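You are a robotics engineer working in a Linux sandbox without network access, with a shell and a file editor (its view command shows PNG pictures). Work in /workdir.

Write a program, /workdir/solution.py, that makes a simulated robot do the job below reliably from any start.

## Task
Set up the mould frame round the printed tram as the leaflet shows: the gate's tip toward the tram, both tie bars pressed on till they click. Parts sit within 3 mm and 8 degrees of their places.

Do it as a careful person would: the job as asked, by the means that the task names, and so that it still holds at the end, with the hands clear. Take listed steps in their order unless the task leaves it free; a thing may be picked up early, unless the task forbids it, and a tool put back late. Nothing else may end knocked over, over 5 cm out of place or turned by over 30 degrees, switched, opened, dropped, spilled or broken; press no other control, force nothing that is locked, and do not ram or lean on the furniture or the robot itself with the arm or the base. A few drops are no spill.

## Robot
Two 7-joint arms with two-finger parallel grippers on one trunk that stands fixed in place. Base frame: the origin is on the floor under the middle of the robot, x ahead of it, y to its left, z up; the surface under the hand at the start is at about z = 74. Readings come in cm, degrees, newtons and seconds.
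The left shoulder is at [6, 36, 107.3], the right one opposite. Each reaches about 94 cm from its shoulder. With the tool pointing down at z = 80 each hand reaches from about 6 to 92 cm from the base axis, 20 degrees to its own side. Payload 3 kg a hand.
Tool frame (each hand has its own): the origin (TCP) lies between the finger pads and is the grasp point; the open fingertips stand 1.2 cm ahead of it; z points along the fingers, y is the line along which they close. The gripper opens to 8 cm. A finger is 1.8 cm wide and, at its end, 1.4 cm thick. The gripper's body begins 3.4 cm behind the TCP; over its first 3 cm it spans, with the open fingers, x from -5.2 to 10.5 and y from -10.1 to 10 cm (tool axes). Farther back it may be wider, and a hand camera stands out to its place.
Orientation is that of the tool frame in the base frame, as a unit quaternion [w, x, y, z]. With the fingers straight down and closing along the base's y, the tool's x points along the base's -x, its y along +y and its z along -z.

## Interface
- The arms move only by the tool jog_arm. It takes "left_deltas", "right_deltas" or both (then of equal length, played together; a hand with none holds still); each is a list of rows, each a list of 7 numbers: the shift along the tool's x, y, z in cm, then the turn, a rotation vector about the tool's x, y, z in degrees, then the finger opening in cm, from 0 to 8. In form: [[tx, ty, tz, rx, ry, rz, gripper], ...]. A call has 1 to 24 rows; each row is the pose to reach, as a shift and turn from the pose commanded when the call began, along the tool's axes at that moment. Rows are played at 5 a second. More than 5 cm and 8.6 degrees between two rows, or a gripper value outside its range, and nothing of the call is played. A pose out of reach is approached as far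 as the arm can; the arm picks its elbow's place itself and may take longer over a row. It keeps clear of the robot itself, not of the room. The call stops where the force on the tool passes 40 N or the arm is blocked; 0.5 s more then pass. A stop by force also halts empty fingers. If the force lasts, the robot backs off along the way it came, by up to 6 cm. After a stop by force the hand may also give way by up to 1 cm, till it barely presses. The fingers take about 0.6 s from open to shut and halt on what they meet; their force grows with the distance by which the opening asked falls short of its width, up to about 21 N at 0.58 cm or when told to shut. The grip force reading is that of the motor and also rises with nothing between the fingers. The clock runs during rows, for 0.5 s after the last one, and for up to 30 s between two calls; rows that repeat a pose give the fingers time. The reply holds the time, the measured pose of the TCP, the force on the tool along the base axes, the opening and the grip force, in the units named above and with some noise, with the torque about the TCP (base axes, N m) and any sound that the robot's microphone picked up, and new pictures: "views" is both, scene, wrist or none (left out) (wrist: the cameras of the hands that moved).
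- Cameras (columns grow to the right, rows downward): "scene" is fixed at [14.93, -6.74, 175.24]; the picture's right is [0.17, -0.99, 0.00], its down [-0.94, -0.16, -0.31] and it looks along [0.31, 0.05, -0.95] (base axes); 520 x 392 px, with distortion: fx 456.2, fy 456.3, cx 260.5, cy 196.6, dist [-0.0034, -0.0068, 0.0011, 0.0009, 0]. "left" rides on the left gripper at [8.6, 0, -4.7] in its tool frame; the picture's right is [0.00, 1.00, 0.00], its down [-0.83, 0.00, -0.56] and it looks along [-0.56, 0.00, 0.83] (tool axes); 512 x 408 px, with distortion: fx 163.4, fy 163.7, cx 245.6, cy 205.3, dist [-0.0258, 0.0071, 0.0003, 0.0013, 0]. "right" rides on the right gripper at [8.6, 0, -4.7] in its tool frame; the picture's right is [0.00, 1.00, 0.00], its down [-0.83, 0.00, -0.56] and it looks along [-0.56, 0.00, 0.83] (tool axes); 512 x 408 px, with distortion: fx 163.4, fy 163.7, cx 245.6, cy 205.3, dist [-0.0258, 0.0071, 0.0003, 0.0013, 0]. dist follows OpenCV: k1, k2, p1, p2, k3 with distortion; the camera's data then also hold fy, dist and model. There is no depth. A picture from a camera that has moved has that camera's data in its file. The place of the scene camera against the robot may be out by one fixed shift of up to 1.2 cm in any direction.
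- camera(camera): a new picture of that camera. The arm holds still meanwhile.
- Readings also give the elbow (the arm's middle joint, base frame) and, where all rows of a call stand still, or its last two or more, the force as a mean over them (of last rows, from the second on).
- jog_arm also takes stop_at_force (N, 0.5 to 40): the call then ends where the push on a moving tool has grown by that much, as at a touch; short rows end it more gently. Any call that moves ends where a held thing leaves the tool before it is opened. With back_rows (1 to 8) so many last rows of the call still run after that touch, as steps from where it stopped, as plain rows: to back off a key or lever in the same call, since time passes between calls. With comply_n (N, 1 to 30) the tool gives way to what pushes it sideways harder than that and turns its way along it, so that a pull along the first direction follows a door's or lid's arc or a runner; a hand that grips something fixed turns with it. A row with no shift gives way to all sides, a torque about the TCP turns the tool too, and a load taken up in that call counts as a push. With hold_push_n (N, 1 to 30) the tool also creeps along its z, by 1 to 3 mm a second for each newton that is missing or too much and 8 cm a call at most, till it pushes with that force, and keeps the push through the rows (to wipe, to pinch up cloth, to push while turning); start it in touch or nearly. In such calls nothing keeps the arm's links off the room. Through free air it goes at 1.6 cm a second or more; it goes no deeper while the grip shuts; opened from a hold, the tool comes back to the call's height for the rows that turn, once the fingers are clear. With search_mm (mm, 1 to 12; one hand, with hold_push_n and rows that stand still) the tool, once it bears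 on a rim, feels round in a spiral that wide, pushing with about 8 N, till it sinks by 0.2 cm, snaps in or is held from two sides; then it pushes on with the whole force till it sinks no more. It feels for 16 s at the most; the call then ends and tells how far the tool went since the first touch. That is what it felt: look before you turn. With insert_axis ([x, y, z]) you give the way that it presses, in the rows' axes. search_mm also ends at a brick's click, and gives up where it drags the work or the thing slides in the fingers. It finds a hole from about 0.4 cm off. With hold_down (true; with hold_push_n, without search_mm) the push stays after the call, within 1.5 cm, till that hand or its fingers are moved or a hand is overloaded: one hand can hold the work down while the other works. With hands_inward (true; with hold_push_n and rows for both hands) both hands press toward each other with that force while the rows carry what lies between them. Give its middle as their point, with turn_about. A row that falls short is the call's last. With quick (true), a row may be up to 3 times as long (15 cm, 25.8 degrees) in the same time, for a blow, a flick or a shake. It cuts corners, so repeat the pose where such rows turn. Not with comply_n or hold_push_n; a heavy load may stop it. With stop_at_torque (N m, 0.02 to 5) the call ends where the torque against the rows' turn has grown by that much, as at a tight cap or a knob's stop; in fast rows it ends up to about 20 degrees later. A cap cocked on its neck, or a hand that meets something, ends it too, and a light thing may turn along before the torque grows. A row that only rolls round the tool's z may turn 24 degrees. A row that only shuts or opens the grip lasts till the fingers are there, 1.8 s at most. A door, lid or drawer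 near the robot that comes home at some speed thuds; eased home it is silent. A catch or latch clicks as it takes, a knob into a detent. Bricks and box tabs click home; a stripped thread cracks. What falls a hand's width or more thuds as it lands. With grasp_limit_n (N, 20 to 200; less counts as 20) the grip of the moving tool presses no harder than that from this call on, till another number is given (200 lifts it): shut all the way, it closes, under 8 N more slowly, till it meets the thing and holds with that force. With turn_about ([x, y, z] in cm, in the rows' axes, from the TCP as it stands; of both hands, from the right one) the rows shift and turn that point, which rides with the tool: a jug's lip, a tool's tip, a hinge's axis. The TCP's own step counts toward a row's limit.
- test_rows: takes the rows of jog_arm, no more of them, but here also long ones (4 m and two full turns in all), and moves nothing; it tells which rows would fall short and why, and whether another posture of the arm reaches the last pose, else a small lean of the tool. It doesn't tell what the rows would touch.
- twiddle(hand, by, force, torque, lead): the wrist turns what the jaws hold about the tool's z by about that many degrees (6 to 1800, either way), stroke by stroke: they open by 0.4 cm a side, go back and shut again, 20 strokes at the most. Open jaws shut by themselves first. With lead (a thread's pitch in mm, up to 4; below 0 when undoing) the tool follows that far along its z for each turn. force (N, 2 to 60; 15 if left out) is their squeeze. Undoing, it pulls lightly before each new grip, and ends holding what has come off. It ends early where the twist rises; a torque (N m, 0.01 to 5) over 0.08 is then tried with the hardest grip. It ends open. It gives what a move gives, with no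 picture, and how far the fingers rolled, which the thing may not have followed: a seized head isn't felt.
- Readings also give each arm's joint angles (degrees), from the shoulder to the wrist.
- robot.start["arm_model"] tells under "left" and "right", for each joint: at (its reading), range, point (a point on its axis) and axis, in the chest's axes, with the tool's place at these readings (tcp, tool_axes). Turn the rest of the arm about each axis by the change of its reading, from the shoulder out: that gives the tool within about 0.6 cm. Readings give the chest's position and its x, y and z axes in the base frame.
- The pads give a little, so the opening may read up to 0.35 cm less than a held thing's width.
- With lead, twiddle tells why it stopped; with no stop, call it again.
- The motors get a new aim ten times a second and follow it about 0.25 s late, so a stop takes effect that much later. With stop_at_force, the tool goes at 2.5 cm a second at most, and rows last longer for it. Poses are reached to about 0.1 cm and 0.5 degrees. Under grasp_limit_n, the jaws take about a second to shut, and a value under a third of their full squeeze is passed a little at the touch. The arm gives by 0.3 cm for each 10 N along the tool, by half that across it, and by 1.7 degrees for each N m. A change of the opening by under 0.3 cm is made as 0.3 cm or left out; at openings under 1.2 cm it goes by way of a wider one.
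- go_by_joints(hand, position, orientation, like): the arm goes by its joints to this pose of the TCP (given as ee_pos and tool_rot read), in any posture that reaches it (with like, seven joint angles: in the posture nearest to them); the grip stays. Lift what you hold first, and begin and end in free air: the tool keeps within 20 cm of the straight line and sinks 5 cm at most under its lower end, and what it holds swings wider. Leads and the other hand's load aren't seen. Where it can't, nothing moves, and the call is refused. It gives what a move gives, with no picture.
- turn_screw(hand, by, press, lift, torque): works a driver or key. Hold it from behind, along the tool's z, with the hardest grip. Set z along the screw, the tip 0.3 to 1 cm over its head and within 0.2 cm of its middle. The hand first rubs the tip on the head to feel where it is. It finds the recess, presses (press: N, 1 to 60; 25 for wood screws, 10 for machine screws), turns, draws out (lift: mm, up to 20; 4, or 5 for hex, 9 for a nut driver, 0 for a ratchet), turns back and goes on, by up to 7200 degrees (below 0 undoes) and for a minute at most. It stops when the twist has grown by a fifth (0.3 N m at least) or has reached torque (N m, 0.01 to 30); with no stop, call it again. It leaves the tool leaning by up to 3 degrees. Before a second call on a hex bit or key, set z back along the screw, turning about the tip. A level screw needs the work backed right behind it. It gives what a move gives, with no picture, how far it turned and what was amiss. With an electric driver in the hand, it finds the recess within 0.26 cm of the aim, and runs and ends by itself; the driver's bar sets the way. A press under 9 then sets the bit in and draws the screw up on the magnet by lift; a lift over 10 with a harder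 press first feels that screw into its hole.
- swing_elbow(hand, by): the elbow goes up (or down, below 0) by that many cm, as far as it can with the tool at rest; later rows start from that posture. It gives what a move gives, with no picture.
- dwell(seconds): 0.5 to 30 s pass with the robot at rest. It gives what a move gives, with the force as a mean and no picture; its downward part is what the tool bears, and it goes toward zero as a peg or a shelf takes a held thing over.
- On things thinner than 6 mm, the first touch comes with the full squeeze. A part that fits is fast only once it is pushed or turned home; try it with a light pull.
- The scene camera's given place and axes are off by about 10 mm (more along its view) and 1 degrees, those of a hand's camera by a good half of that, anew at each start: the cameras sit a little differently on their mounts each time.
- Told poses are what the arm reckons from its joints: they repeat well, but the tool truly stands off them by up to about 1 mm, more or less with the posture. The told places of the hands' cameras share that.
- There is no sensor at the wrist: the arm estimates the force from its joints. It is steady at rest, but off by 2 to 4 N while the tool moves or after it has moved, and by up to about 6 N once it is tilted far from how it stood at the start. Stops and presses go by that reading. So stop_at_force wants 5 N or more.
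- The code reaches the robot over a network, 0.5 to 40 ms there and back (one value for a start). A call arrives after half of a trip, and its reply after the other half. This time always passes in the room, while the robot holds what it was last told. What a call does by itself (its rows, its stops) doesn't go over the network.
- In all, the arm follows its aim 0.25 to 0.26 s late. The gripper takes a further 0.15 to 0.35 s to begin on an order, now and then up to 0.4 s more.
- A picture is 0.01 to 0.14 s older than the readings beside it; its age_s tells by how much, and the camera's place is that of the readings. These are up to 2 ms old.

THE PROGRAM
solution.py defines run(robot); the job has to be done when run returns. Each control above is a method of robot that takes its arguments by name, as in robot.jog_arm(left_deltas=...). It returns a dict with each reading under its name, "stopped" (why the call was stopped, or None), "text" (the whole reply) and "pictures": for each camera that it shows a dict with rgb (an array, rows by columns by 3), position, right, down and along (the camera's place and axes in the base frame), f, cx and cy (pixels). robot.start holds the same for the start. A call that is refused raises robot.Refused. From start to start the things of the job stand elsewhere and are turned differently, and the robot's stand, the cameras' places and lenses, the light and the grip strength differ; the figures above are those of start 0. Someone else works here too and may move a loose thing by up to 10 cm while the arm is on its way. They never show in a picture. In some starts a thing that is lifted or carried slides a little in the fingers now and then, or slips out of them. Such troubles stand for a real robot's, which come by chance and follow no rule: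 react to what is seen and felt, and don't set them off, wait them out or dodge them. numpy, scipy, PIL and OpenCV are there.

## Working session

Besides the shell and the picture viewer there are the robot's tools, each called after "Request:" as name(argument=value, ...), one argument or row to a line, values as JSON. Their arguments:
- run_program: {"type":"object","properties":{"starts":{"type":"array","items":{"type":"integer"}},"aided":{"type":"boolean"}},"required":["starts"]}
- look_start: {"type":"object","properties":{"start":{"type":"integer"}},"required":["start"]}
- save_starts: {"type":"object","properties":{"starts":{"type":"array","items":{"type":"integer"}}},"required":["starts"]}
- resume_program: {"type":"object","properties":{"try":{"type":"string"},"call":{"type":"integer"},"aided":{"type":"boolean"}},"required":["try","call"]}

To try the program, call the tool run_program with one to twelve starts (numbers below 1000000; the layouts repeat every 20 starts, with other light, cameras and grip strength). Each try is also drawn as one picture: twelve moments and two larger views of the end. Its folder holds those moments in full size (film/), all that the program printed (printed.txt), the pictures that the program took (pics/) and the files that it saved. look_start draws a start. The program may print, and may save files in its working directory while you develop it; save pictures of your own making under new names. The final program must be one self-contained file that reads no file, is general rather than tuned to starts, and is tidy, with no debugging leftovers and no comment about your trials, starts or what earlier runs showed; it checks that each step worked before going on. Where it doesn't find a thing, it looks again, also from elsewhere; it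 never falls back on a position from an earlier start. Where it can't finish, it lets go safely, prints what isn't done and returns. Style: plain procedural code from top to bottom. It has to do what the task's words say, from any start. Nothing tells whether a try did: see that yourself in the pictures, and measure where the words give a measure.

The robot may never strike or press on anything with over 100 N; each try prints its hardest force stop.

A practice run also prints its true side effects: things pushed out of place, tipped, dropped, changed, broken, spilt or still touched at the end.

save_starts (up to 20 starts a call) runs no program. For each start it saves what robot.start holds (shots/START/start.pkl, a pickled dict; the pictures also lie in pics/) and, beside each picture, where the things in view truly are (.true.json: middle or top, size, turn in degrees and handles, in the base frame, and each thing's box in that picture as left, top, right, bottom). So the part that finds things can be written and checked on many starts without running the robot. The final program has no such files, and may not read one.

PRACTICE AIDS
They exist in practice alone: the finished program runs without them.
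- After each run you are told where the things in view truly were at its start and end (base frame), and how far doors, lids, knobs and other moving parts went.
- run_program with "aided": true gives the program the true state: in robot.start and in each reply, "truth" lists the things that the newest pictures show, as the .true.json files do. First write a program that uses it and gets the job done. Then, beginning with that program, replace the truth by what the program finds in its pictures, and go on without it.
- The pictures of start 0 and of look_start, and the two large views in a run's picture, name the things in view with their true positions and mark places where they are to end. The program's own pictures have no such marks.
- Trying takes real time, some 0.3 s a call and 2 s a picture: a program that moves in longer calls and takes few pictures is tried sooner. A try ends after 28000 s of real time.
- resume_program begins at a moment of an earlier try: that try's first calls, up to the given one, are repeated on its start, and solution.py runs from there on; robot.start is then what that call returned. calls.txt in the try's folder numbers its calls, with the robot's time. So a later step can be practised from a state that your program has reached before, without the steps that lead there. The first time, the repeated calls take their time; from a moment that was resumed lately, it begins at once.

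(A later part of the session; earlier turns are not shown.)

View /workdir/v/a.png

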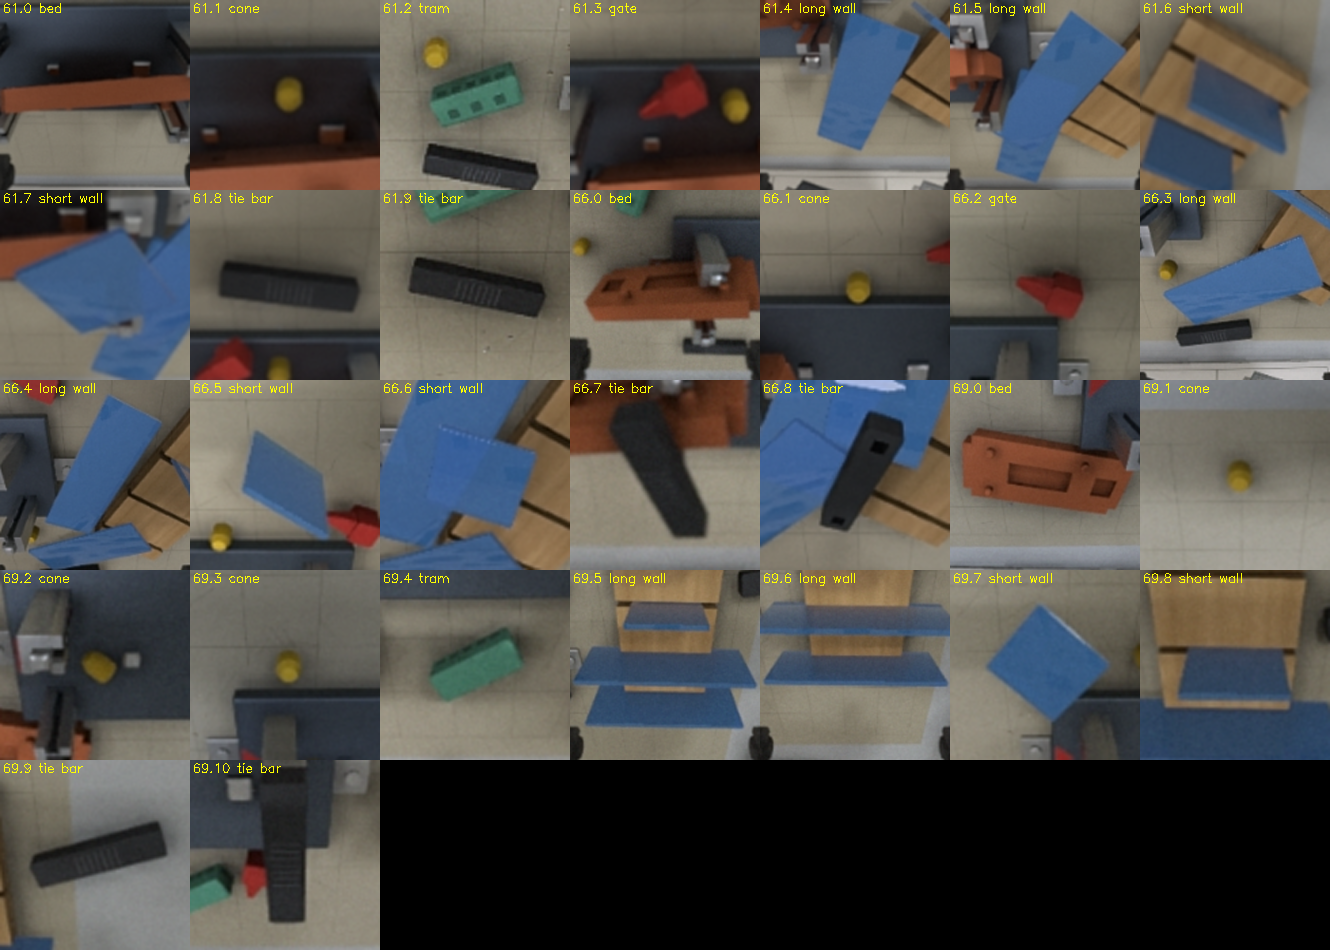

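```bash
cd /workdir; ls; wc -l src/*.py; cat mk.sh
```

```text
ba.py
basefit.pkl
basefit2.pkl
cal0.pkl
cal20.pkl
cs.py
dev.py
dv.py
ed.py
ev.py
f.sh
fb.py
fb2.py
fp.py
hm.py
hooks
inhand.pkl
lg.sh
lib0.py
main0.py
maps.py
mk.sh
mont.py
montage.py
o1.py
o1.txt
o19.pkl
o2.py
o2.txt
o3.py
pics
runs
sf.py
sh.py
shots
solution.py
src
src_old12
src_old15
start0
t1.py
t10.py
t11.py
t12.py
t13.py
t14.py
t15.py
t16.py
t17.py
t18.py
t19.py
t2.py
t20.py
t21.py
t22.py
t23.py
t3.py
t4.py
t5.py
t6.py
t7.py
t8.py
t9.py
v
x0.npy
  218 src/a_head.py
  157 src/b_see.py
  161 src/c_find.py
  102 src/d_room.py
  176 src/e_move.py
  140 src/g_survey.py
  187 src/h_plan.py
  185 src/k_pick.py
   76 src/y_run.py
   94 src/z_dev.py
 1496 total
#!/bin/sh
# mk.sh dev | final
cd /workdir
if [ "$1" = final ]; then cat src/[a-y]_*.py > solution.py; else cat src/[a-z]_*.py > solution.py; fi
python -c "import ast;ast.parse(open('solution.py').read())" && wc -l solution.py
```

```bash
cd /workdir; cat src/a_head.py src/b_see.py
```

```text
"""Sets up the mould frame round the printed tram, in the leaflet's order.

Lengths are in cm and angles in degrees. A pose is a 4 x 4 matrix in the robot's base frame.
The frame's own axes are u (toward the red arrow), v (across) and z (up from the table).
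"""
import functools
import itertools
from types import SimpleNamespace

import cv2
import numpy as np
from scipy import ndimage
from scipy.spatial import ConvexHull
from scipy.spatial.transform import Rotation

TABLE = 74.0
SIDE = {"left": 1, "right": -1}

job = SimpleNamespace()


class Setback(Exception):
    """A step did not work."""


def check(condition, complaint):
    if not condition:
        raise Setback(complaint)


# ---------------------------------------------------------------- poses

def shift(x=0.0, y=0.0, z=0.0):
    pose = np.eye(4)
    pose[:3, 3] = x, y, z
    return pose


def turn(axis, angle):
    pose = np.eye(4)
    pose[:3, :3] = Rotation.from_euler(axis, angle, degrees=True).as_matrix()
    return pose


def from_row(row):
    """The pose of a shift and a rotation vector."""
    pose = shift(*row[:3])
    pose[:3, :3] = Rotation.from_rotvec(np.array(row[3:6], float), degrees=True).as_matrix()
    return pose


def to_row(pose):
    return np.r_[pose[:3, 3], Rotation.from_matrix(pose[:3, :3]).as_rotvec(degrees=True)]


def inverse(pose):
    return np.linalg.inv(pose)


def apply(pose, points):
    return points @ pose[:3, :3].T + pose[:3, 3]


def unit(vectors):
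    return vectors / np.linalg.norm(vectors, axis=-1, keepdims=True)


def gap(a, b):
    """The distance and the angle between two poses."""
    row = to_row(inverse(a) @ b)
    return np.linalg.norm(row[:3]), np.linalg.norm(row[3:])


def apart(a, b):
    """The level distance between two poses."""
    return np.hypot(*(a[:2, 3] - b[:2, 3]))


def upright(pose):
    return shift(*pose[:3, 3]) @ turn("z", np.degrees(np.arctan2(pose[1, 0], pose[0, 0])))


DOWN = turn("y", 180)


# ---------------------------------------------------------------- shapes

def rect(x0, x1, y0, y1, z):
    return np.array([[x, y, z] for x in (x0, x1) for y in (y0, y1)], float)


def box(x0, x1, y0, y1, z0, z1):
    return np.vstack([rect(x0, x1, y0, y1, z0), rect(x0, x1, y0, y1, z1)])


def stack(x, y, *levels):
    """A convex solid of rectangles about (x, y), each given as (half length, half width, z)."""
    return np.vstack([rect(x - a, x + a, y - b, y + b, z) for a, b, z in levels])


def lathe(x, y, *levels):
    """A convex solid of circles about (x, y), each given as (radius, z)."""
    angles = np.radians(np.arange(0, 360, 15))
    return np.array([[x + r * np.cos(a), y + r * np.sin(a), z] for r, z in levels for a in angles])


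def face_planes(solid):
    return np.unique(ConvexHull(solid).equations.round(6) + 0.0, axis=0)


def skin_points(solids, spacing):
    """Points spread over the faces of convex solids."""
    points = []
    for solid in solids:
        for triangle in solid[ConvexHull(solid).simplices]:
            n = int(np.linalg.norm(triangle - np.roll(triangle, 1, 0), axis=1).max() / spacing) + 1
            points.append(np.array([(i, j, n - i - j) for i in range(n + 1) for j in range(n + 1 - i)]) @ triangle / n)
    points = np.vstack(points)
    return np.vstack([*solids, points[np.unique((points / spacing).round(), axis=0, return_index=True)[1]]])


def make_shape(solids, spacing):
    """A union of convex solids, with points along its outer edges and over its faces."""
    planes = [face_planes(solid) for solid in solids]
    edges = []
    for solid in solids:
        hull = ConvexHull(solid)
        for face, corners in enumerate(hull.simplices):
            for k, other in enumerate(hull.neighbors[face]):
                normals = hull.equations[[face, other], :3]
                p, q = solid[np.delete(corners, k)]
                length = np.linalg.norm(q - p)
                if other > face and normals[0] @ normals[1] < 0.999 and length > 0.08:
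                    n = max(1, int(length / spacing))
                    edges += [[p + (q - p) * (i + 1) / (n + 1), (q - p) / length, *normals] for i in range(n)]
    edges = np.array(edges)
    point, a, b = edges[:, 0], edges[:, 2], edges[:, 3]
    cosine = (a * b).sum(1, keepdims=True)
    covered = np.zeros(len(edges), bool)
    for probe in (a + unit(cosine * a - b), b + unit(cosine * b - a), a + b):
        for faces in planes:
            covered |= ((point + 0.01 * probe) @ faces[:, :3].T + faces[:, 3]).max(1) < 0
    corners = np.vstack(solids)
    return SimpleNamespace(solids=solids, planes=planes, edges=edges[~covered], skin=skin_points(solids, 0.4),
                           corners=corners, low=corners.min(0), high=corners.max(0))


PLATE, POST, STUD = 1.19, 6.45, 7.17
BED, POCKET, WALL = 1.65, 1.15, 5.1
SHORT_SLOT, LONG_SLOT = 7.235, 3.135
BED_STUDS = [(-4.70, -1.80), (-4.70, 1.80), (2.77, 1.80)]
TRAM_POCKET, GATE_POCKET = -0.60, 5.01
BLOCK_SLOTS, BLOCK_FLOOR = (-6.9, -2.3, 2.3, 6.9), 0.8


def base_solids():
    lip = POST - 0.15
    post = [np.vstack([box(6.34, 7.02, 2.24, 2.915, PLATE, lip), rect(6.34, 6.87, 2.24, 2.765, POST)]),
            np.vstack([box(6.34, 8.13, 3.353, 4.025, PLATE, lip), rect(6.34, 8.13, 3.5, 4.025, POST)]),
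            np.vstack([box(7.455, 8.13, 2.24, 4.025, PLATE, lip), rect(7.605, 8.13, 2.24, 4.025, POST)]),
            box(6.82, 7.61, 2.715, 3.505, PLATE, POST),
            stack(SHORT_SLOT, LONG_SLOT, (0.34, 0.34, POST), (0.34, 0.34, 7.02), (0.225, 0.225, STUD))]
    arrow = np.array([[u, v, z] for u, v in ((8.42, 0), (9.72, 1.21), (9.72, -1.21)) for z in (1.0, PLATE + 0.02)])
    return [box(-9.97, 9.97, -5.17, 5.17, 0, PLATE), box(-12.17, 12.17, -1.17, 1.17, 0, 0.4), arrow,
            stack(-4.5, 0, (0.69, 0.69, PLATE), (0.69, 0.69, 1.82)),
            stack(3.0, 0, (0.43, 0.43, PLATE), (0.43, 0.43, 1.82))] + [
        solid * [i, j, 1] for solid in post for i in (-1, 1) for j in (-1, 1)]


def bed_solids():
    ends = [(-6.945, -3.235), (2.04, 4.07), (5.945, 6.945)]
    return ([box(x0, x1, -2.127, 2.127, 0, BED) for x0, x1 in ends]
            + [box(-6.235, 6.235, 1.036, 2.856, 0, BED) * [1, side, 1] for side in (-1, 1)]
            + [box(4.0, 6.0, 0.935, 2.127, 0, BED) * [1, side, 1] for side in (-1, 1)]
            + [box(-6.0, 6.0, -2.0, 2.0, 0, POCKET)]
            + [lathe(x, y, (0.35, BED), (0.35, 2.23)) for x, y in BED_STUDS])


def tram_solids():
    body = stack(0, 0, (2.42, 0.9, 0), (2.56, 1.0, 0.22), (2.56, 1.0, 1.87), (2.56, 0.66, 2.11))
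    return [body] + [stack(x, 0, (0.32, 0.32, 2.0), (0.32, 0.32, 2.2)) for x in (-1.4, 0, 1.4)]


def gate_solids():
    tip = np.array([[x, side * y, z] for x, y, heights in ((-0.89, 0.69, (0.73, 1.68)), (-2.87, 0.24, (1.04, 1.36)))
                    for z in heights for side in (-1, 1)])
    return [stack(0, 0, (0.8, 0.8, 0), (0.89, 0.89, 0.25), (0.89, 0.89, 1.95)), tip]


SHAPES = {
    "base": make_shape(base_solids(), 0.25),
    "bed": make_shape(bed_solids(), 0.2),
    "cone": make_shape([lathe(0, 0, (0.68, 0), (0.68, 1.11), (0.455, 1.645))], 0.1),
    "tram": make_shape(tram_solids(), 0.15),
    "gate": make_shape(gate_solids(), 0.12),
    "long wall": make_shape([box(-6.78, 6.78, -0.2, 0.2, 0, WALL)], 0.2),
    "short wall": make_shape([box(-2.68, 2.68, -0.2, 0.2, 0, WALL)], 0.15),
    "tie bar": make_shape([box(-4.025, 4.025, -0.9, 0.9, 0, 1.3)], 0.15),
    "block": make_shape([box(-4.0, 4.0, -8.8, 8.8, 0, 1.8)], 0.25),
}


def finger_solids(opening):
    """The two fingers in the tool frame."""
    y = opening / 2
    pad = box(-0.9, 0.9, y, y + 1.45, -0.7, 1.2)
    shank = np.vstack([rect(-0.9, 0.9, y + 0.6, y + 1.5, -0.7), box(-1.05, 1.05, y + 1.1, y + 2.65, -3.4, -2.4)])
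    return [solid * [1, side, 1] for solid in (pad, shank) for side in (-1, 1)]


FINGER_SKIN = skin_points(finger_solids(0.02), 0.2)
BODY_SKIN = np.vstack([
    skin_points([stack(0, 0, (2.1, 10.2, -3.4), (3.3, 10.2, -8)), box(-5.2, 0, -1.7, 1.7, -7, -4.4),
                 box(0, 10.5, -1.6, 1.6, -7, -3.4)], 0.45),
    skin_points([box(-3.3, 3.3, -10.2, 10.2, -12.6, -8), box(-5.2, 10.5, -1.7, 1.7, -10, -7),
                 box(-4.4, 4.4, -9, 9, -19, -12.6), lathe(0, 0, (5.6, -12.6), (6.5, -26))], 1.2)])


# ---------------------------------------------------------------- pictures

def make_view(hand, picture, tool, opening):
    """A hand camera's picture, white-balanced on the gripper's grey body."""
    image = picture["rgb"].astype(np.float32)
    grey = np.median(image[375:400, 60:450].reshape(-1, 3), axis=0)
    image *= grey.mean() / grey
    image *= 130 / np.percentile(image[:300].mean(2), 65)
    axes = np.c_[picture["right"], picture["down"], picture["along"]]
    told = shift(*picture["position"])
    told[:3, :3] = Rotation.from_matrix(axes).as_matrix()
    lens = (picture["f"], picture["fy"], picture["cx"] - 0.5, picture["cy"] - 0.5, *picture["dist"])
    return SimpleNamespace(hand=hand, image=image, told=told, lens=lens, tool=tool, opening=opening, colours={})


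def camera_pose(view):
    return view.told @ job.mount[view.hand]


def project(view, points):
    """The pixels of points; those that are not in front of the camera land far outside."""
    fx, fy, cx, cy, k1, k2, p1, p2, k3 = view.lens
    local = apply(inverse(camera_pose(view)), points)
    ahead = local[..., 2] > 0.33 * np.linalg.norm(local, axis=-1)
    depth = np.where(ahead, local[..., 2], 1e3)
    x, y = local[..., 0] / depth, local[..., 1] / depth
    r = x * x + y * y
    gain = 1 + r * (k1 + r * (k2 + r * k3))
    pixels = np.stack([fx * (x * gain + 2 * p1 * x * y + p2 * (r + 2 * x * x)) + cx,
                       fy * (y * gain + p1 * (r + 2 * y * y) + 2 * p2 * x * y) + cy], -1)
    pixels[~ahead] = -1e4
    return pixels


def sample(image, pixels, how=cv2.INTER_LINEAR):
    pixels = pixels.astype(np.float32)
    return cv2.remap(image, pixels[..., 0], pixels[..., 1], how)


def silhouette(view, solids, pose):
    mask = np.zeros(view.image.shape[:2], np.uint8)
    for solid in solids:
        pixels = project(view, apply(pose, solid))
        pixels = pixels[pixels[:, 0] > -5e3]
        if len(pixels) > 2:
            cv2.fillConvexPoly(mask, cv2.convexHull((pixels * 16).astype(np.int32)), 255, cv2.LINE_AA, 4)
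    return mask > 200


def open_area(view):
    """The pixels that the hand itself does not cover."""
    fingers = silhouette(view, finger_solids(view.opening), view.tool)
    body = project(view, apply(view.tool, np.array([[2.2, 0, -3.4]])))[0, 1]
    area = cv2.dilate(fingers.astype(np.uint8), np.ones((3, 3), np.uint8)) == 0
    area[int(body) - 3:] = area[:3] = area[:, :3] = area[:, -3:] = False
    return area.astype(np.uint8)


def hidden(points, eye, things):
    """Which of the points lie behind one of the things, seen from the eye."""
    result = np.zeros(len(points), bool)
    for thing in things:
        local = apply(inverse(thing.pose), points)
        rays = apply(inverse(thing.pose), eye) - local
        shape = SHAPES[thing.kind]
        middle, radius = (shape.low + shape.high) / 2, np.linalg.norm(shape.high - shape.low) / 2
        near = np.flatnonzero(np.linalg.norm(np.cross(middle - local, unit(rays)), axis=1) < radius)
        for faces in shape.planes if len(near) else ():
            height = local[near] @ faces[:, :3].T + faces[:, 3] + 0.005
            slope = rays[near] @ faces[:, :3].T
            crossing = -height / np.where(abs(slope) < 1e-9, 1e-9, slope)
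            enter = np.where(slope <= -1e-9, crossing, 0).max(1)
            leave = np.where(slope > -1e-9, crossing, 1).min(1)
            result[near] |= leave > enter + 1e-5
    return result


def make_thing(kind, pose):
    return SimpleNamespace(kind=kind, pose=pose, place=None)


def visible_edges(view, thing, others):
    """Points on the edges of a thing that show in a view, and the edges' directions."""
    eye = camera_pose(view)[:3, 3]
    edges = SHAPES[thing.kind].edges
    rays = unit(apply(inverse(thing.pose), eye) - edges[:, 0])
    a, b = (rays * edges[:, 2]).sum(1), (rays * edges[:, 3]).sum(1)
    sharp = (edges[:, 2] * edges[:, 3]).sum(1) < 0.8
    edges = edges[(a * b < 0) | (sharp & (np.minimum(a, b) > 0.15))]
    points = apply(thing.pose, edges[:, 0])
    shown = sample(view.area, project(view, points)[None], cv2.INTER_NEAREST)[0] > 0
    edges, points = edges[shown], points[shown]
    shown = ~hidden(points, eye, [thing, *others])
    return points[shown], edges[shown, 1] @ thing.pose[:3, :3].T


def match_edges(view, thing, others, reach):
    """For each visible edge point: the pixels to the nearest edge in the picture, their change
    for each cm that the point moves, and how clear that edge is."""
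    points, along = visible_edges(view, thing, others)
    pixels = project(view, points)
    change = np.stack([project(view, points + 0.01 * axis) - pixels for axis in np.eye(3)], -1) / 0.01
    tangent = (change @ along[..., None])[..., 0]
    long_enough = np.linalg.norm(tangent, axis=1) > 0.25 * np.linalg.norm(change, axis=(1, 2))
    points, pixels, change, tangent = (a[long_enough] for a in (points, pixels, change, tangent))
    if not len(points):
        return points, np.zeros(0), points, np.zeros(0)
    tangent = unit(tangent)
    normal = tangent[:, ::-1] * [-1, 1]
    steps = np.arange(-reach - 1, reach + 1.01, 0.5)
    lines = pixels[:, None] + steps[:, None] * normal[:, None]
    profile = sum(sample(view.image, lines + k * tangent[:, None], cv2.INTER_CUBIC) for k in (-1, 0, 1)) / 3
    contrast = np.linalg.norm(profile[:, 2:] - profile[:, :-2], axis=2)
    before, peak, after = contrast[:, :-2], contrast[:, 1:-1], contrast[:, 2:]
    merit = (peak >= before) * (peak > after) * peak * np.exp(-(steps[2:-2] / reach) ** 2)
    best = np.arange(len(points)), merit.argmax(1)
    curve = np.minimum(before[best] - 2 * peak[best] + after[best], -1e-6)
    offset = steps[2:-2][best[1]] + np.clip(0.25 * (before[best] - after[best]) / curve, -0.5, 0.5)
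    clarity = np.clip((peak[best] - 4) / 16, 0, 1) * (merit[best] > 0)
    return points, offset, (normal[:, None] @ change)[:, 0], clarity


def motion_rows(points, slopes, frame):
    """How the pixels change when the points make a small shift and turn about a frame."""
    local, slopes = apply(inverse(frame), points), slopes @ frame[:3, :3]
    return np.c_[slopes, np.radians(np.cross(local, slopes))]


def fit(thing, views, others, spread, reaches, frame=None, mount_spread=(0,) * 6):
    """Lays the edges of a thing on those in the views. Spread is how far its pose may be off about
    the frame, mount_spread how far the camera's may be. Returns the pose and the share of edges found."""
    frame = shift(*thing.pose[:3, 3]) if frame is None else frame
    stiffness = 1 / np.maximum(np.r_[spread, mount_spread], 1e-4) ** 2
    total, pose, support = np.zeros(12), thing.pose, 0.0
    for reach in reaches:
        rows, offsets, clarities = [], [], []
        for view in views:
            points, offset, slopes, clarity = match_edges(view, make_thing(thing.kind, pose), others, reach)
            rows.append(np.c_[motion_rows(points, slopes, frame), -motion_rows(points, slopes, camera_pose(view))])
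            offsets.append(offset)
            clarities.append(clarity)
        rows, offsets, clarities = np.vstack(rows), np.concatenate(offsets), np.concatenate(clarities)
        if len(rows) < 8:
            return thing.pose, 0.0
        step = np.zeros(12)
        for scale in (0.6, 0.4, 0.3, 0.2, 0.2, 0.2):
            weights = clarities / (1 + ((offsets - rows @ step) / (scale * reach)) ** 2)
            step = np.linalg.solve(rows.T @ (rows * weights[:, None]) + np.diag(stiffness),
                                   rows.T @ (weights * offsets) - stiffness * total)
        total += step
        pose = frame @ from_row(total[:6]) @ inverse(frame) @ thing.pose
        if any(mount_spread):
            job.mount[views[0].hand] = job.mount[views[0].hand] @ from_row(step[6:])
        support = np.mean(np.sqrt(clarities) * (abs(offsets - rows @ step) < 0.8))
    return pose, support
```

```bash
cd /workdir; cat src/c_find.py src/d_room.py
```

```text
# ---------------------------------------------------------------- finding things

COLOURS = {  # hue from and to, saturation from and to, brightness from and to
    "base": (195, 245, 0.14, 0.6, 0, 999),
    "mat": (30, 60, 0.085, 0.27, 55, 999),
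    "block": (25, 40, 0.28, 0.58, 40, 999),
    "long wall": (190, 255, 0.15, 0.8, 50, 999),
    "short wall": (190, 255, 0.15, 0.8, 50, 999),
    "bed": (11, 26, 0.42, 1.1, 25, 999),
    "tram": (138, 180, 0.2, 0.62, 25, 999),
    "gate": (-15, 10.5, 0.42, 1.1, 25, 999),
    "cone": (37, 58, 0.45, 1.1, 35, 999),
    "tie bar": (-360, 360, -1, 0.3, -99, 76),
}
FAINT, CLEAR = 0.12, 0.25  # scores from which a thing counts as still there, and as newly found


def colour_map(view, kind):
    """How well each pixel matches the colour of a kind of thing, from 0 to 1."""
    if kind not in view.colours:
        hue0, hue1, pale, rich, dark, bright = COLOURS[kind]
        hue, saturation, value = cv2.split(cv2.cvtColor(cv2.GaussianBlur(view.image, (0, 0), 0.6), cv2.COLOR_RGB2HSV))
        hue = abs((hue - (hue0 + hue1) / 2 + 180) % 360 - 180)
        margins = [((hue1 - hue0) / 2 - hue) / 6, (saturation - pale) / 0.1, (rich - saturation) / 0.1,
                   (value - dark) / 16, (bright - value) / 16]
        view.colours[kind] = np.clip(0.5 + np.min(margins, axis=0), 0, 1)
    return view.colours[kind]


def colour_at(kind, grid, views, others):
    """How well a grid of points matches a colour, over the views that show them, near ones first."""
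    seen, evidence = 1e-12, 0.0
    for view in views:
        area = view.area.copy()
        for thing in others:
            area[silhouette(view, SHAPES[thing.kind].solids, thing.pose)] = 0
        pixels = project(view, grid)
        weight = sample(area, pixels, cv2.INTER_NEAREST) / ((grid - camera_pose(view)[:3, 3]) ** 2).sum(-1) ** 2
        seen, evidence = seen + weight, evidence + weight * sample(colour_map(view, kind), pixels)
    return (evidence / seen).astype(np.float32)


def footprint_peaks(kind, rest, views, others, middle, extent, count):
    """The poses near a point at which the footprint of a thing, resting so, best fills its colour."""
    cell, corners = 0.25, apply(rest, SHAPES[kind].corners)
    steps = np.arange(-extent, extent + cell, cell)
    height = min(corners[:, 2].max() / 2, 1.2)
    grid = np.stack(np.meshgrid(middle[0] + steps, middle[1] + steps, [TABLE + height]), -1)[:, :, 0]
    evidence = colour_at(kind, grid, views, others)
    radius = int(np.hypot(corners[:, 0], corners[:, 1]).max() / cell) + 8
    yaws = np.arange(0, 360, 7.5)
    scores = []
    for yaw in yaws:
        inner = np.zeros((2 * radius + 1,) * 2, np.uint8)
        outline = apply(turn("z", yaw), corners)[:, :2] / cell + radius
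        cv2.fillConvexPoly(inner, cv2.convexHull((outline * 16).astype(np.int32)), 1, cv2.LINE_8, 4)
        distance = cv2.distanceTransform(1 - inner, cv2.DIST_L2, 3) * cell
        ring = (distance > 0.4) & (distance < 1.6)
        scores.append(cv2.filter2D(evidence, -1, inner / inner.sum() - ring / ring.sum(), borderType=cv2.BORDER_CONSTANT))
    best, which = np.max(scores, axis=0), np.argmax(scores, axis=0)
    peaks = np.argwhere((best == ndimage.maximum_filter(best, 7)) & (best > 0.22))
    peaks = sorted(map(tuple, peaks), key=lambda cell_index: -best[cell_index])[:count]
    return [shift(*grid[at][:2], TABLE) @ turn("z", yaws[which[at]]) @ rest for at in peaks]


def colour_match(thing, views, others):
    """How much more of its colour shows on a thing than round it."""
    skin = SHAPES[thing.kind].skin
    if "wall" in thing.kind:  # a clear wall is truly blue only along its top
        skin = skin * [1, 0, 0] + [0, 0, WALL - 0.2]
    points = apply(thing.pose, 0.75 * skin[::len(skin) // 150 + 1] + 0.25 * skin.mean(0))
    inside, outside = [], []
    for view in views:
        pixels = project(view, points)[None]
        shown = (sample(view.area, pixels, cv2.INTER_NEAREST)[0] > 0) & ~hidden(points, camera_pose(view)[:3, 3], others)
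        if not shown.any():
            continue
        outline = silhouette(view, SHAPES[thing.kind].solids, thing.pose).astype(np.uint8)
        ring = cv2.dilate(outline, np.ones((11, 11), np.uint8)) > cv2.dilate(outline, np.ones((5, 5), np.uint8))
        for other in others:
            ring &= ~silhouette(view, SHAPES[other.kind].solids, other.pose)
        inside.append((sample(colour_map(view, thing.kind), pixels)[0][shown].mean(), shown.mean() * outline.sum()))
        outside.append(colour_map(view, thing.kind)[ring & (view.area > 0)])
    if sum(weight for _, weight in inside) < 12:
        return 0.0
    matches, weights = zip(*inside)
    return np.average(matches, weights=weights) - np.concatenate([[0], *outside]).mean()


def spun(thing, angle):
    """The pose of a thing when it is turned on the spot."""
    shape = SHAPES[thing.kind]
    middle = shift(*apply(thing.pose, shape.skin.mean(0)))
    return middle @ turn("z", angle) @ inverse(middle) @ thing.pose


def best_fit(kind, pose, views, others):
    """Fits a thing from a rough pose, trying the ways round that look alike. Returns it with a score."""
    results = []
    for angle in {"bed": (0, 180), "gate": range(0, 360, 60)}.get(kind, (0,)):
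        thing = make_thing(kind, spun(make_thing(kind, pose), angle))
        thing.pose, _ = fit(thing, views, others, (1, 1, 0, 0, 0, 15), (5, 4, 3, 2))
        thing.pose, support = fit(thing, views, others, (0.3, 0.3, 0.1, 0.5, 0.5, 5), (2, 1.5))
        thing.colour, thing.support = colour_match(thing, views, others), support
        thing.score = thing.colour * support
        results.append(thing)
    return max(results, key=lambda thing: thing.score)


def overlap(a, b):
    """Whether two things claim the same room."""
    shape = SHAPES[b.kind]
    local = apply(inverse(b.pose) @ a.pose, SHAPES[a.kind].skin)
    return np.mean(np.all((local > shape.low - 0.2) & (local < shape.high + 0.2), axis=1)) > 0.3


def find(kind, views, others, middle, extent, count, least=CLEAR):
    """The things of a kind that the views show near a point, best first."""
    found = [best_fit(kind, pose, views, others)
             for pose in footprint_peaks(kind, np.eye(4), views, others, middle, extent, count + 4)]
    kept = []
    for thing in sorted(found, key=lambda thing: -thing.score):
        if thing.score > least and not any(overlap(thing, other) for other in kept + others):
            kept.append(thing)
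    return kept[:count]


def walls_in(block, views, others):
    """The walls that stand in the slots of the block."""
    slots = [shift(z=TABLE + BLOCK_FLOOR - block.pose[2, 3]) @ upright(block.pose) @ shift(0, y) for y in BLOCK_SLOTS]
    walls = [make_thing("short wall", pose) for pose in slots]
    for _ in range(2):
        for slot, pose in enumerate(slots):
            rest = [wall for wall in walls[:slot] + walls[slot + 1:] if wall]
            options = [make_thing(kind, pose) for kind in ("long wall", "short wall")]
            for wall in options:
                wall.pose, support = fit(wall, views, [block, *rest, *others], (0.5, 0.2, 0, 0, 0, 1), (4, 3, 2, 1.5),
                                         wall.pose)
                wall.colour = colour_match(wall, views, [block, *rest, *others])
                wall.score = support * wall.colour
            best = max(options, key=lambda wall: wall.score)
            walls[slot] = best if best.score > FAINT else None
    return [wall for wall in walls if wall]


def find_rack(views, others, middle, extent):
    """The slotted block and the walls in it. The walls hide the block's ends, so their tops are lined up too."""
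    offsets = np.arange(-3.5, 3.5, 0.1)
    tops = np.array([[[x, y + offset, BLOCK_FLOOR + WALL] for x in range(-2, 3) for y in BLOCK_SLOTS] for offset in offsets])
    racks = []
    for block in find("block", views, others, middle, extent, 10, FAINT):
        blue = colour_at("short wall", apply(block.pose, tops), views, others).mean(1)
        if blue.max() < 0.15:
            racks.append([block])
            continue
        lined_up = best_fit("block", block.pose @ shift(0, offsets[blue.argmax()]), views, others)
        racks += [[option, *walls_in(option, views, others)] for option in (block, lined_up)]
    rack = max(racks, key=lambda rack: sum(thing.score for thing in rack), default=[])
    return rack if sum(thing.score for thing in rack) > 0.45 else []


# ---------------------------------------------------------------- room for the hand

CELL, MAP_CORNER, MAP_SIZE = 0.1, np.array([15.0, -65.0]), (900, 1300)
MARGINS = (0.1, 0.2, 0.4, 0.8)
SQUEEZE = 6.5  # the cost of going by the bare surroundings, whose map is about 1 cm too wide
CROWDING = (SQUEEZE, 4.0, 1.5, 0.3, 0.0)


def stereo_points(view, neighbours):
    """Points above the table on which a view and its neighbours agree, found by sweeping a level plane."""
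    def straighten(source):
        fx, fy, cx, cy, *distortion = source.lens
        matrix = np.array([[fx, 0, cx], [0, fy, cy], [0, 0, 1]])
        grey = cv2.GaussianBlur(source.image.mean(2), (0, 0), 0.8)
        grey = cv2.undistort(np.where(source.area > 0, grey, -1e4).astype(np.float32), matrix, np.array(distortion))
        return grey, camera_pose(source)[:3, :3] @ np.linalg.inv(matrix), camera_pose(source)[:3, 3]

    def mean(image):
        return cv2.blur(image, (9, 9))

    grey, rays, eye = straighten(view)
    spread = np.sqrt(np.maximum(mean(grey ** 2) - mean(grey) ** 2, 1))
    others = [straighten(source) for source in neighbours]
    drops = 1 / np.linspace(1 / (eye[2] - TABLE + 2), 1 / 11, 110)
    scores = np.ones((len(drops), *grey.shape), np.float32)
    for score, drop in zip(scores, drops):
        for other, other_rays, other_eye in others:
            warp = np.linalg.inv(other_rays) @ (rays - np.outer(eye - other_eye, rays[2]) / drop)
            moved = cv2.warpPerspective(other, warp, grey.shape[::-1], borderValue=-1e4,
                                        flags=cv2.INTER_LINEAR | cv2.WARP_INVERSE_MAP)
            likeness = mean(grey * moved) - mean(grey) * mean(moved)
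            variance = (spread ** 2 + mean(moved ** 2) - mean(moved) ** 2) / 2
            np.minimum(score, np.where(mean(moved) > 0, likeness / np.maximum(variance, 1), 0), out=score)
    level, best = scores.argmax(0), scores.max(0)
    scores[abs(np.arange(len(drops), dtype=np.int16)[:, None, None] - level.astype(np.int16)) < 8] = 0
    sure = (best > 0.8) & (best > scores.max(0) + 0.1) & (spread > 4) & (mean(grey) > 0)
    agreeing = sum(np.roll(sure, step, (0, 1)) & (abs(np.roll(level, step, (0, 1)) - level) < 3)
                   for step in np.ndindex(5, 5))
    rows, columns = np.nonzero(sure & (agreeing > 14))
    directions = np.c_[columns, rows, np.ones(len(rows))] @ rays.T
    points = eye - directions * (drops[level[rows, columns]] / directions[:, 2])[:, None]
    return points[(directions[:, 2] < -0.2) & (points[:, 2] > TABLE + 1.5)]


def map_cells(points):
    cells = ((points[..., :2] - MAP_CORNER) / CELL).round().astype(int)
    return tuple(np.clip(cells, 0, np.array(MAP_SIZE) - 1).T)


def paint(heights, things):
    """Raises a height map to the tops of things."""
    heights = heights.copy()
    solids = [apply(thing.pose, solid) for thing in things for solid in SHAPES[thing.kind].solids]
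    layer = np.zeros(MAP_SIZE, np.float32)
    for solid in sorted(solids, key=lambda solid: solid[:, 2].max()):
        outline = ((solid[:, :2] - MAP_CORNER) / CELL * 16)[:, ::-1].astype(np.int32)
        cv2.fillConvexPoly(layer, cv2.convexHull(outline), float(solid[:, 2].max() - TABLE), cv2.LINE_8, 4)
    return np.maximum(heights, layer)


def widen(heights, margin):
    size = 2 * round(margin / CELL) + 1
    return cv2.dilate(heights, cv2.getStructuringElement(cv2.MORPH_ELLIPSE, (size, size)))


def map_surroundings(points, views, things):
    """The heights of whatever stands about and is none of the known things, and where the mat lies."""
    axes = [corner + 0.5 * (np.arange(size // 5) + 0.4) for corner, size in zip(MAP_CORNER, MAP_SIZE)]
    grid = np.stack(np.meshgrid(*axes, [TABLE], indexing="ij"), -1)[:, :, 0]
    mat = cv2.resize(colour_at("mat", grid, views, things), MAP_SIZE[::-1]) > 0.6
    known = widen(paint(np.zeros(MAP_SIZE, np.float32), things), 2.0) > 0
    _, which, counts = np.unique((points / 1.2).round(), axis=0, return_inverse=True, return_counts=True)
    points = points[(counts[which.ravel()] > 5) & ~(mat | known)[map_cells(points)]]
    heights = np.zeros(MAP_SIZE, np.float32)
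    np.maximum.at(heights, map_cells(points), points[:, 2] - TABLE)
    heights = cv2.morphologyEx(heights, cv2.MORPH_CLOSE, np.ones((31, 31), np.uint8))
    heights = np.maximum(heights, cv2.morphologyEx(heights * (heights > 9), cv2.MORPH_CLOSE, np.ones((1, 131), np.uint8)))
    patches, _ = ndimage.label(cv2.erode(mat.astype(np.uint8), np.ones((11, 11), np.uint8)))
    largest = patches == np.argmax(np.bincount(patches.ravel())[1:]) + 1
    mat = cv2.fillConvexPoly(np.zeros(MAP_SIZE, np.uint8), cv2.convexHull(cv2.findNonZero(largest.astype(np.uint8))), 1)
    return np.maximum(widen(heights, 0.2), widen(heights * (heights > 9), 0.8)), mat > 0


def make_room(things):
    """Height maps of everything: a bare one, then one widened by each of the margins."""
    bare = paint(-widen(-job.surroundings, 1.0), things)
    heights = paint(job.surroundings, things)
    return [widen(bare, MARGINS[0])] + [widen(heights, margin) for margin in MARGINS]


def crowding(room, tool, opening, load=()):
    """The cost of how close the hand and its load come to anything at a pose, or on the way straight down to it."""
    fingers = FINGER_SKIN + np.sign(FINGER_SKIN) * [0, opening / 2, 0]
    points = apply(tool, np.vstack([fingers, BODY_SKIN, *load]))
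    cells, height, least = map_cells(points), points[:, 2] - TABLE, np.inf
    for cost, heights in zip(CROWDING, room):
        if (height - heights[cells]).min() < 0.1:
            break
        least = cost
    return least
```

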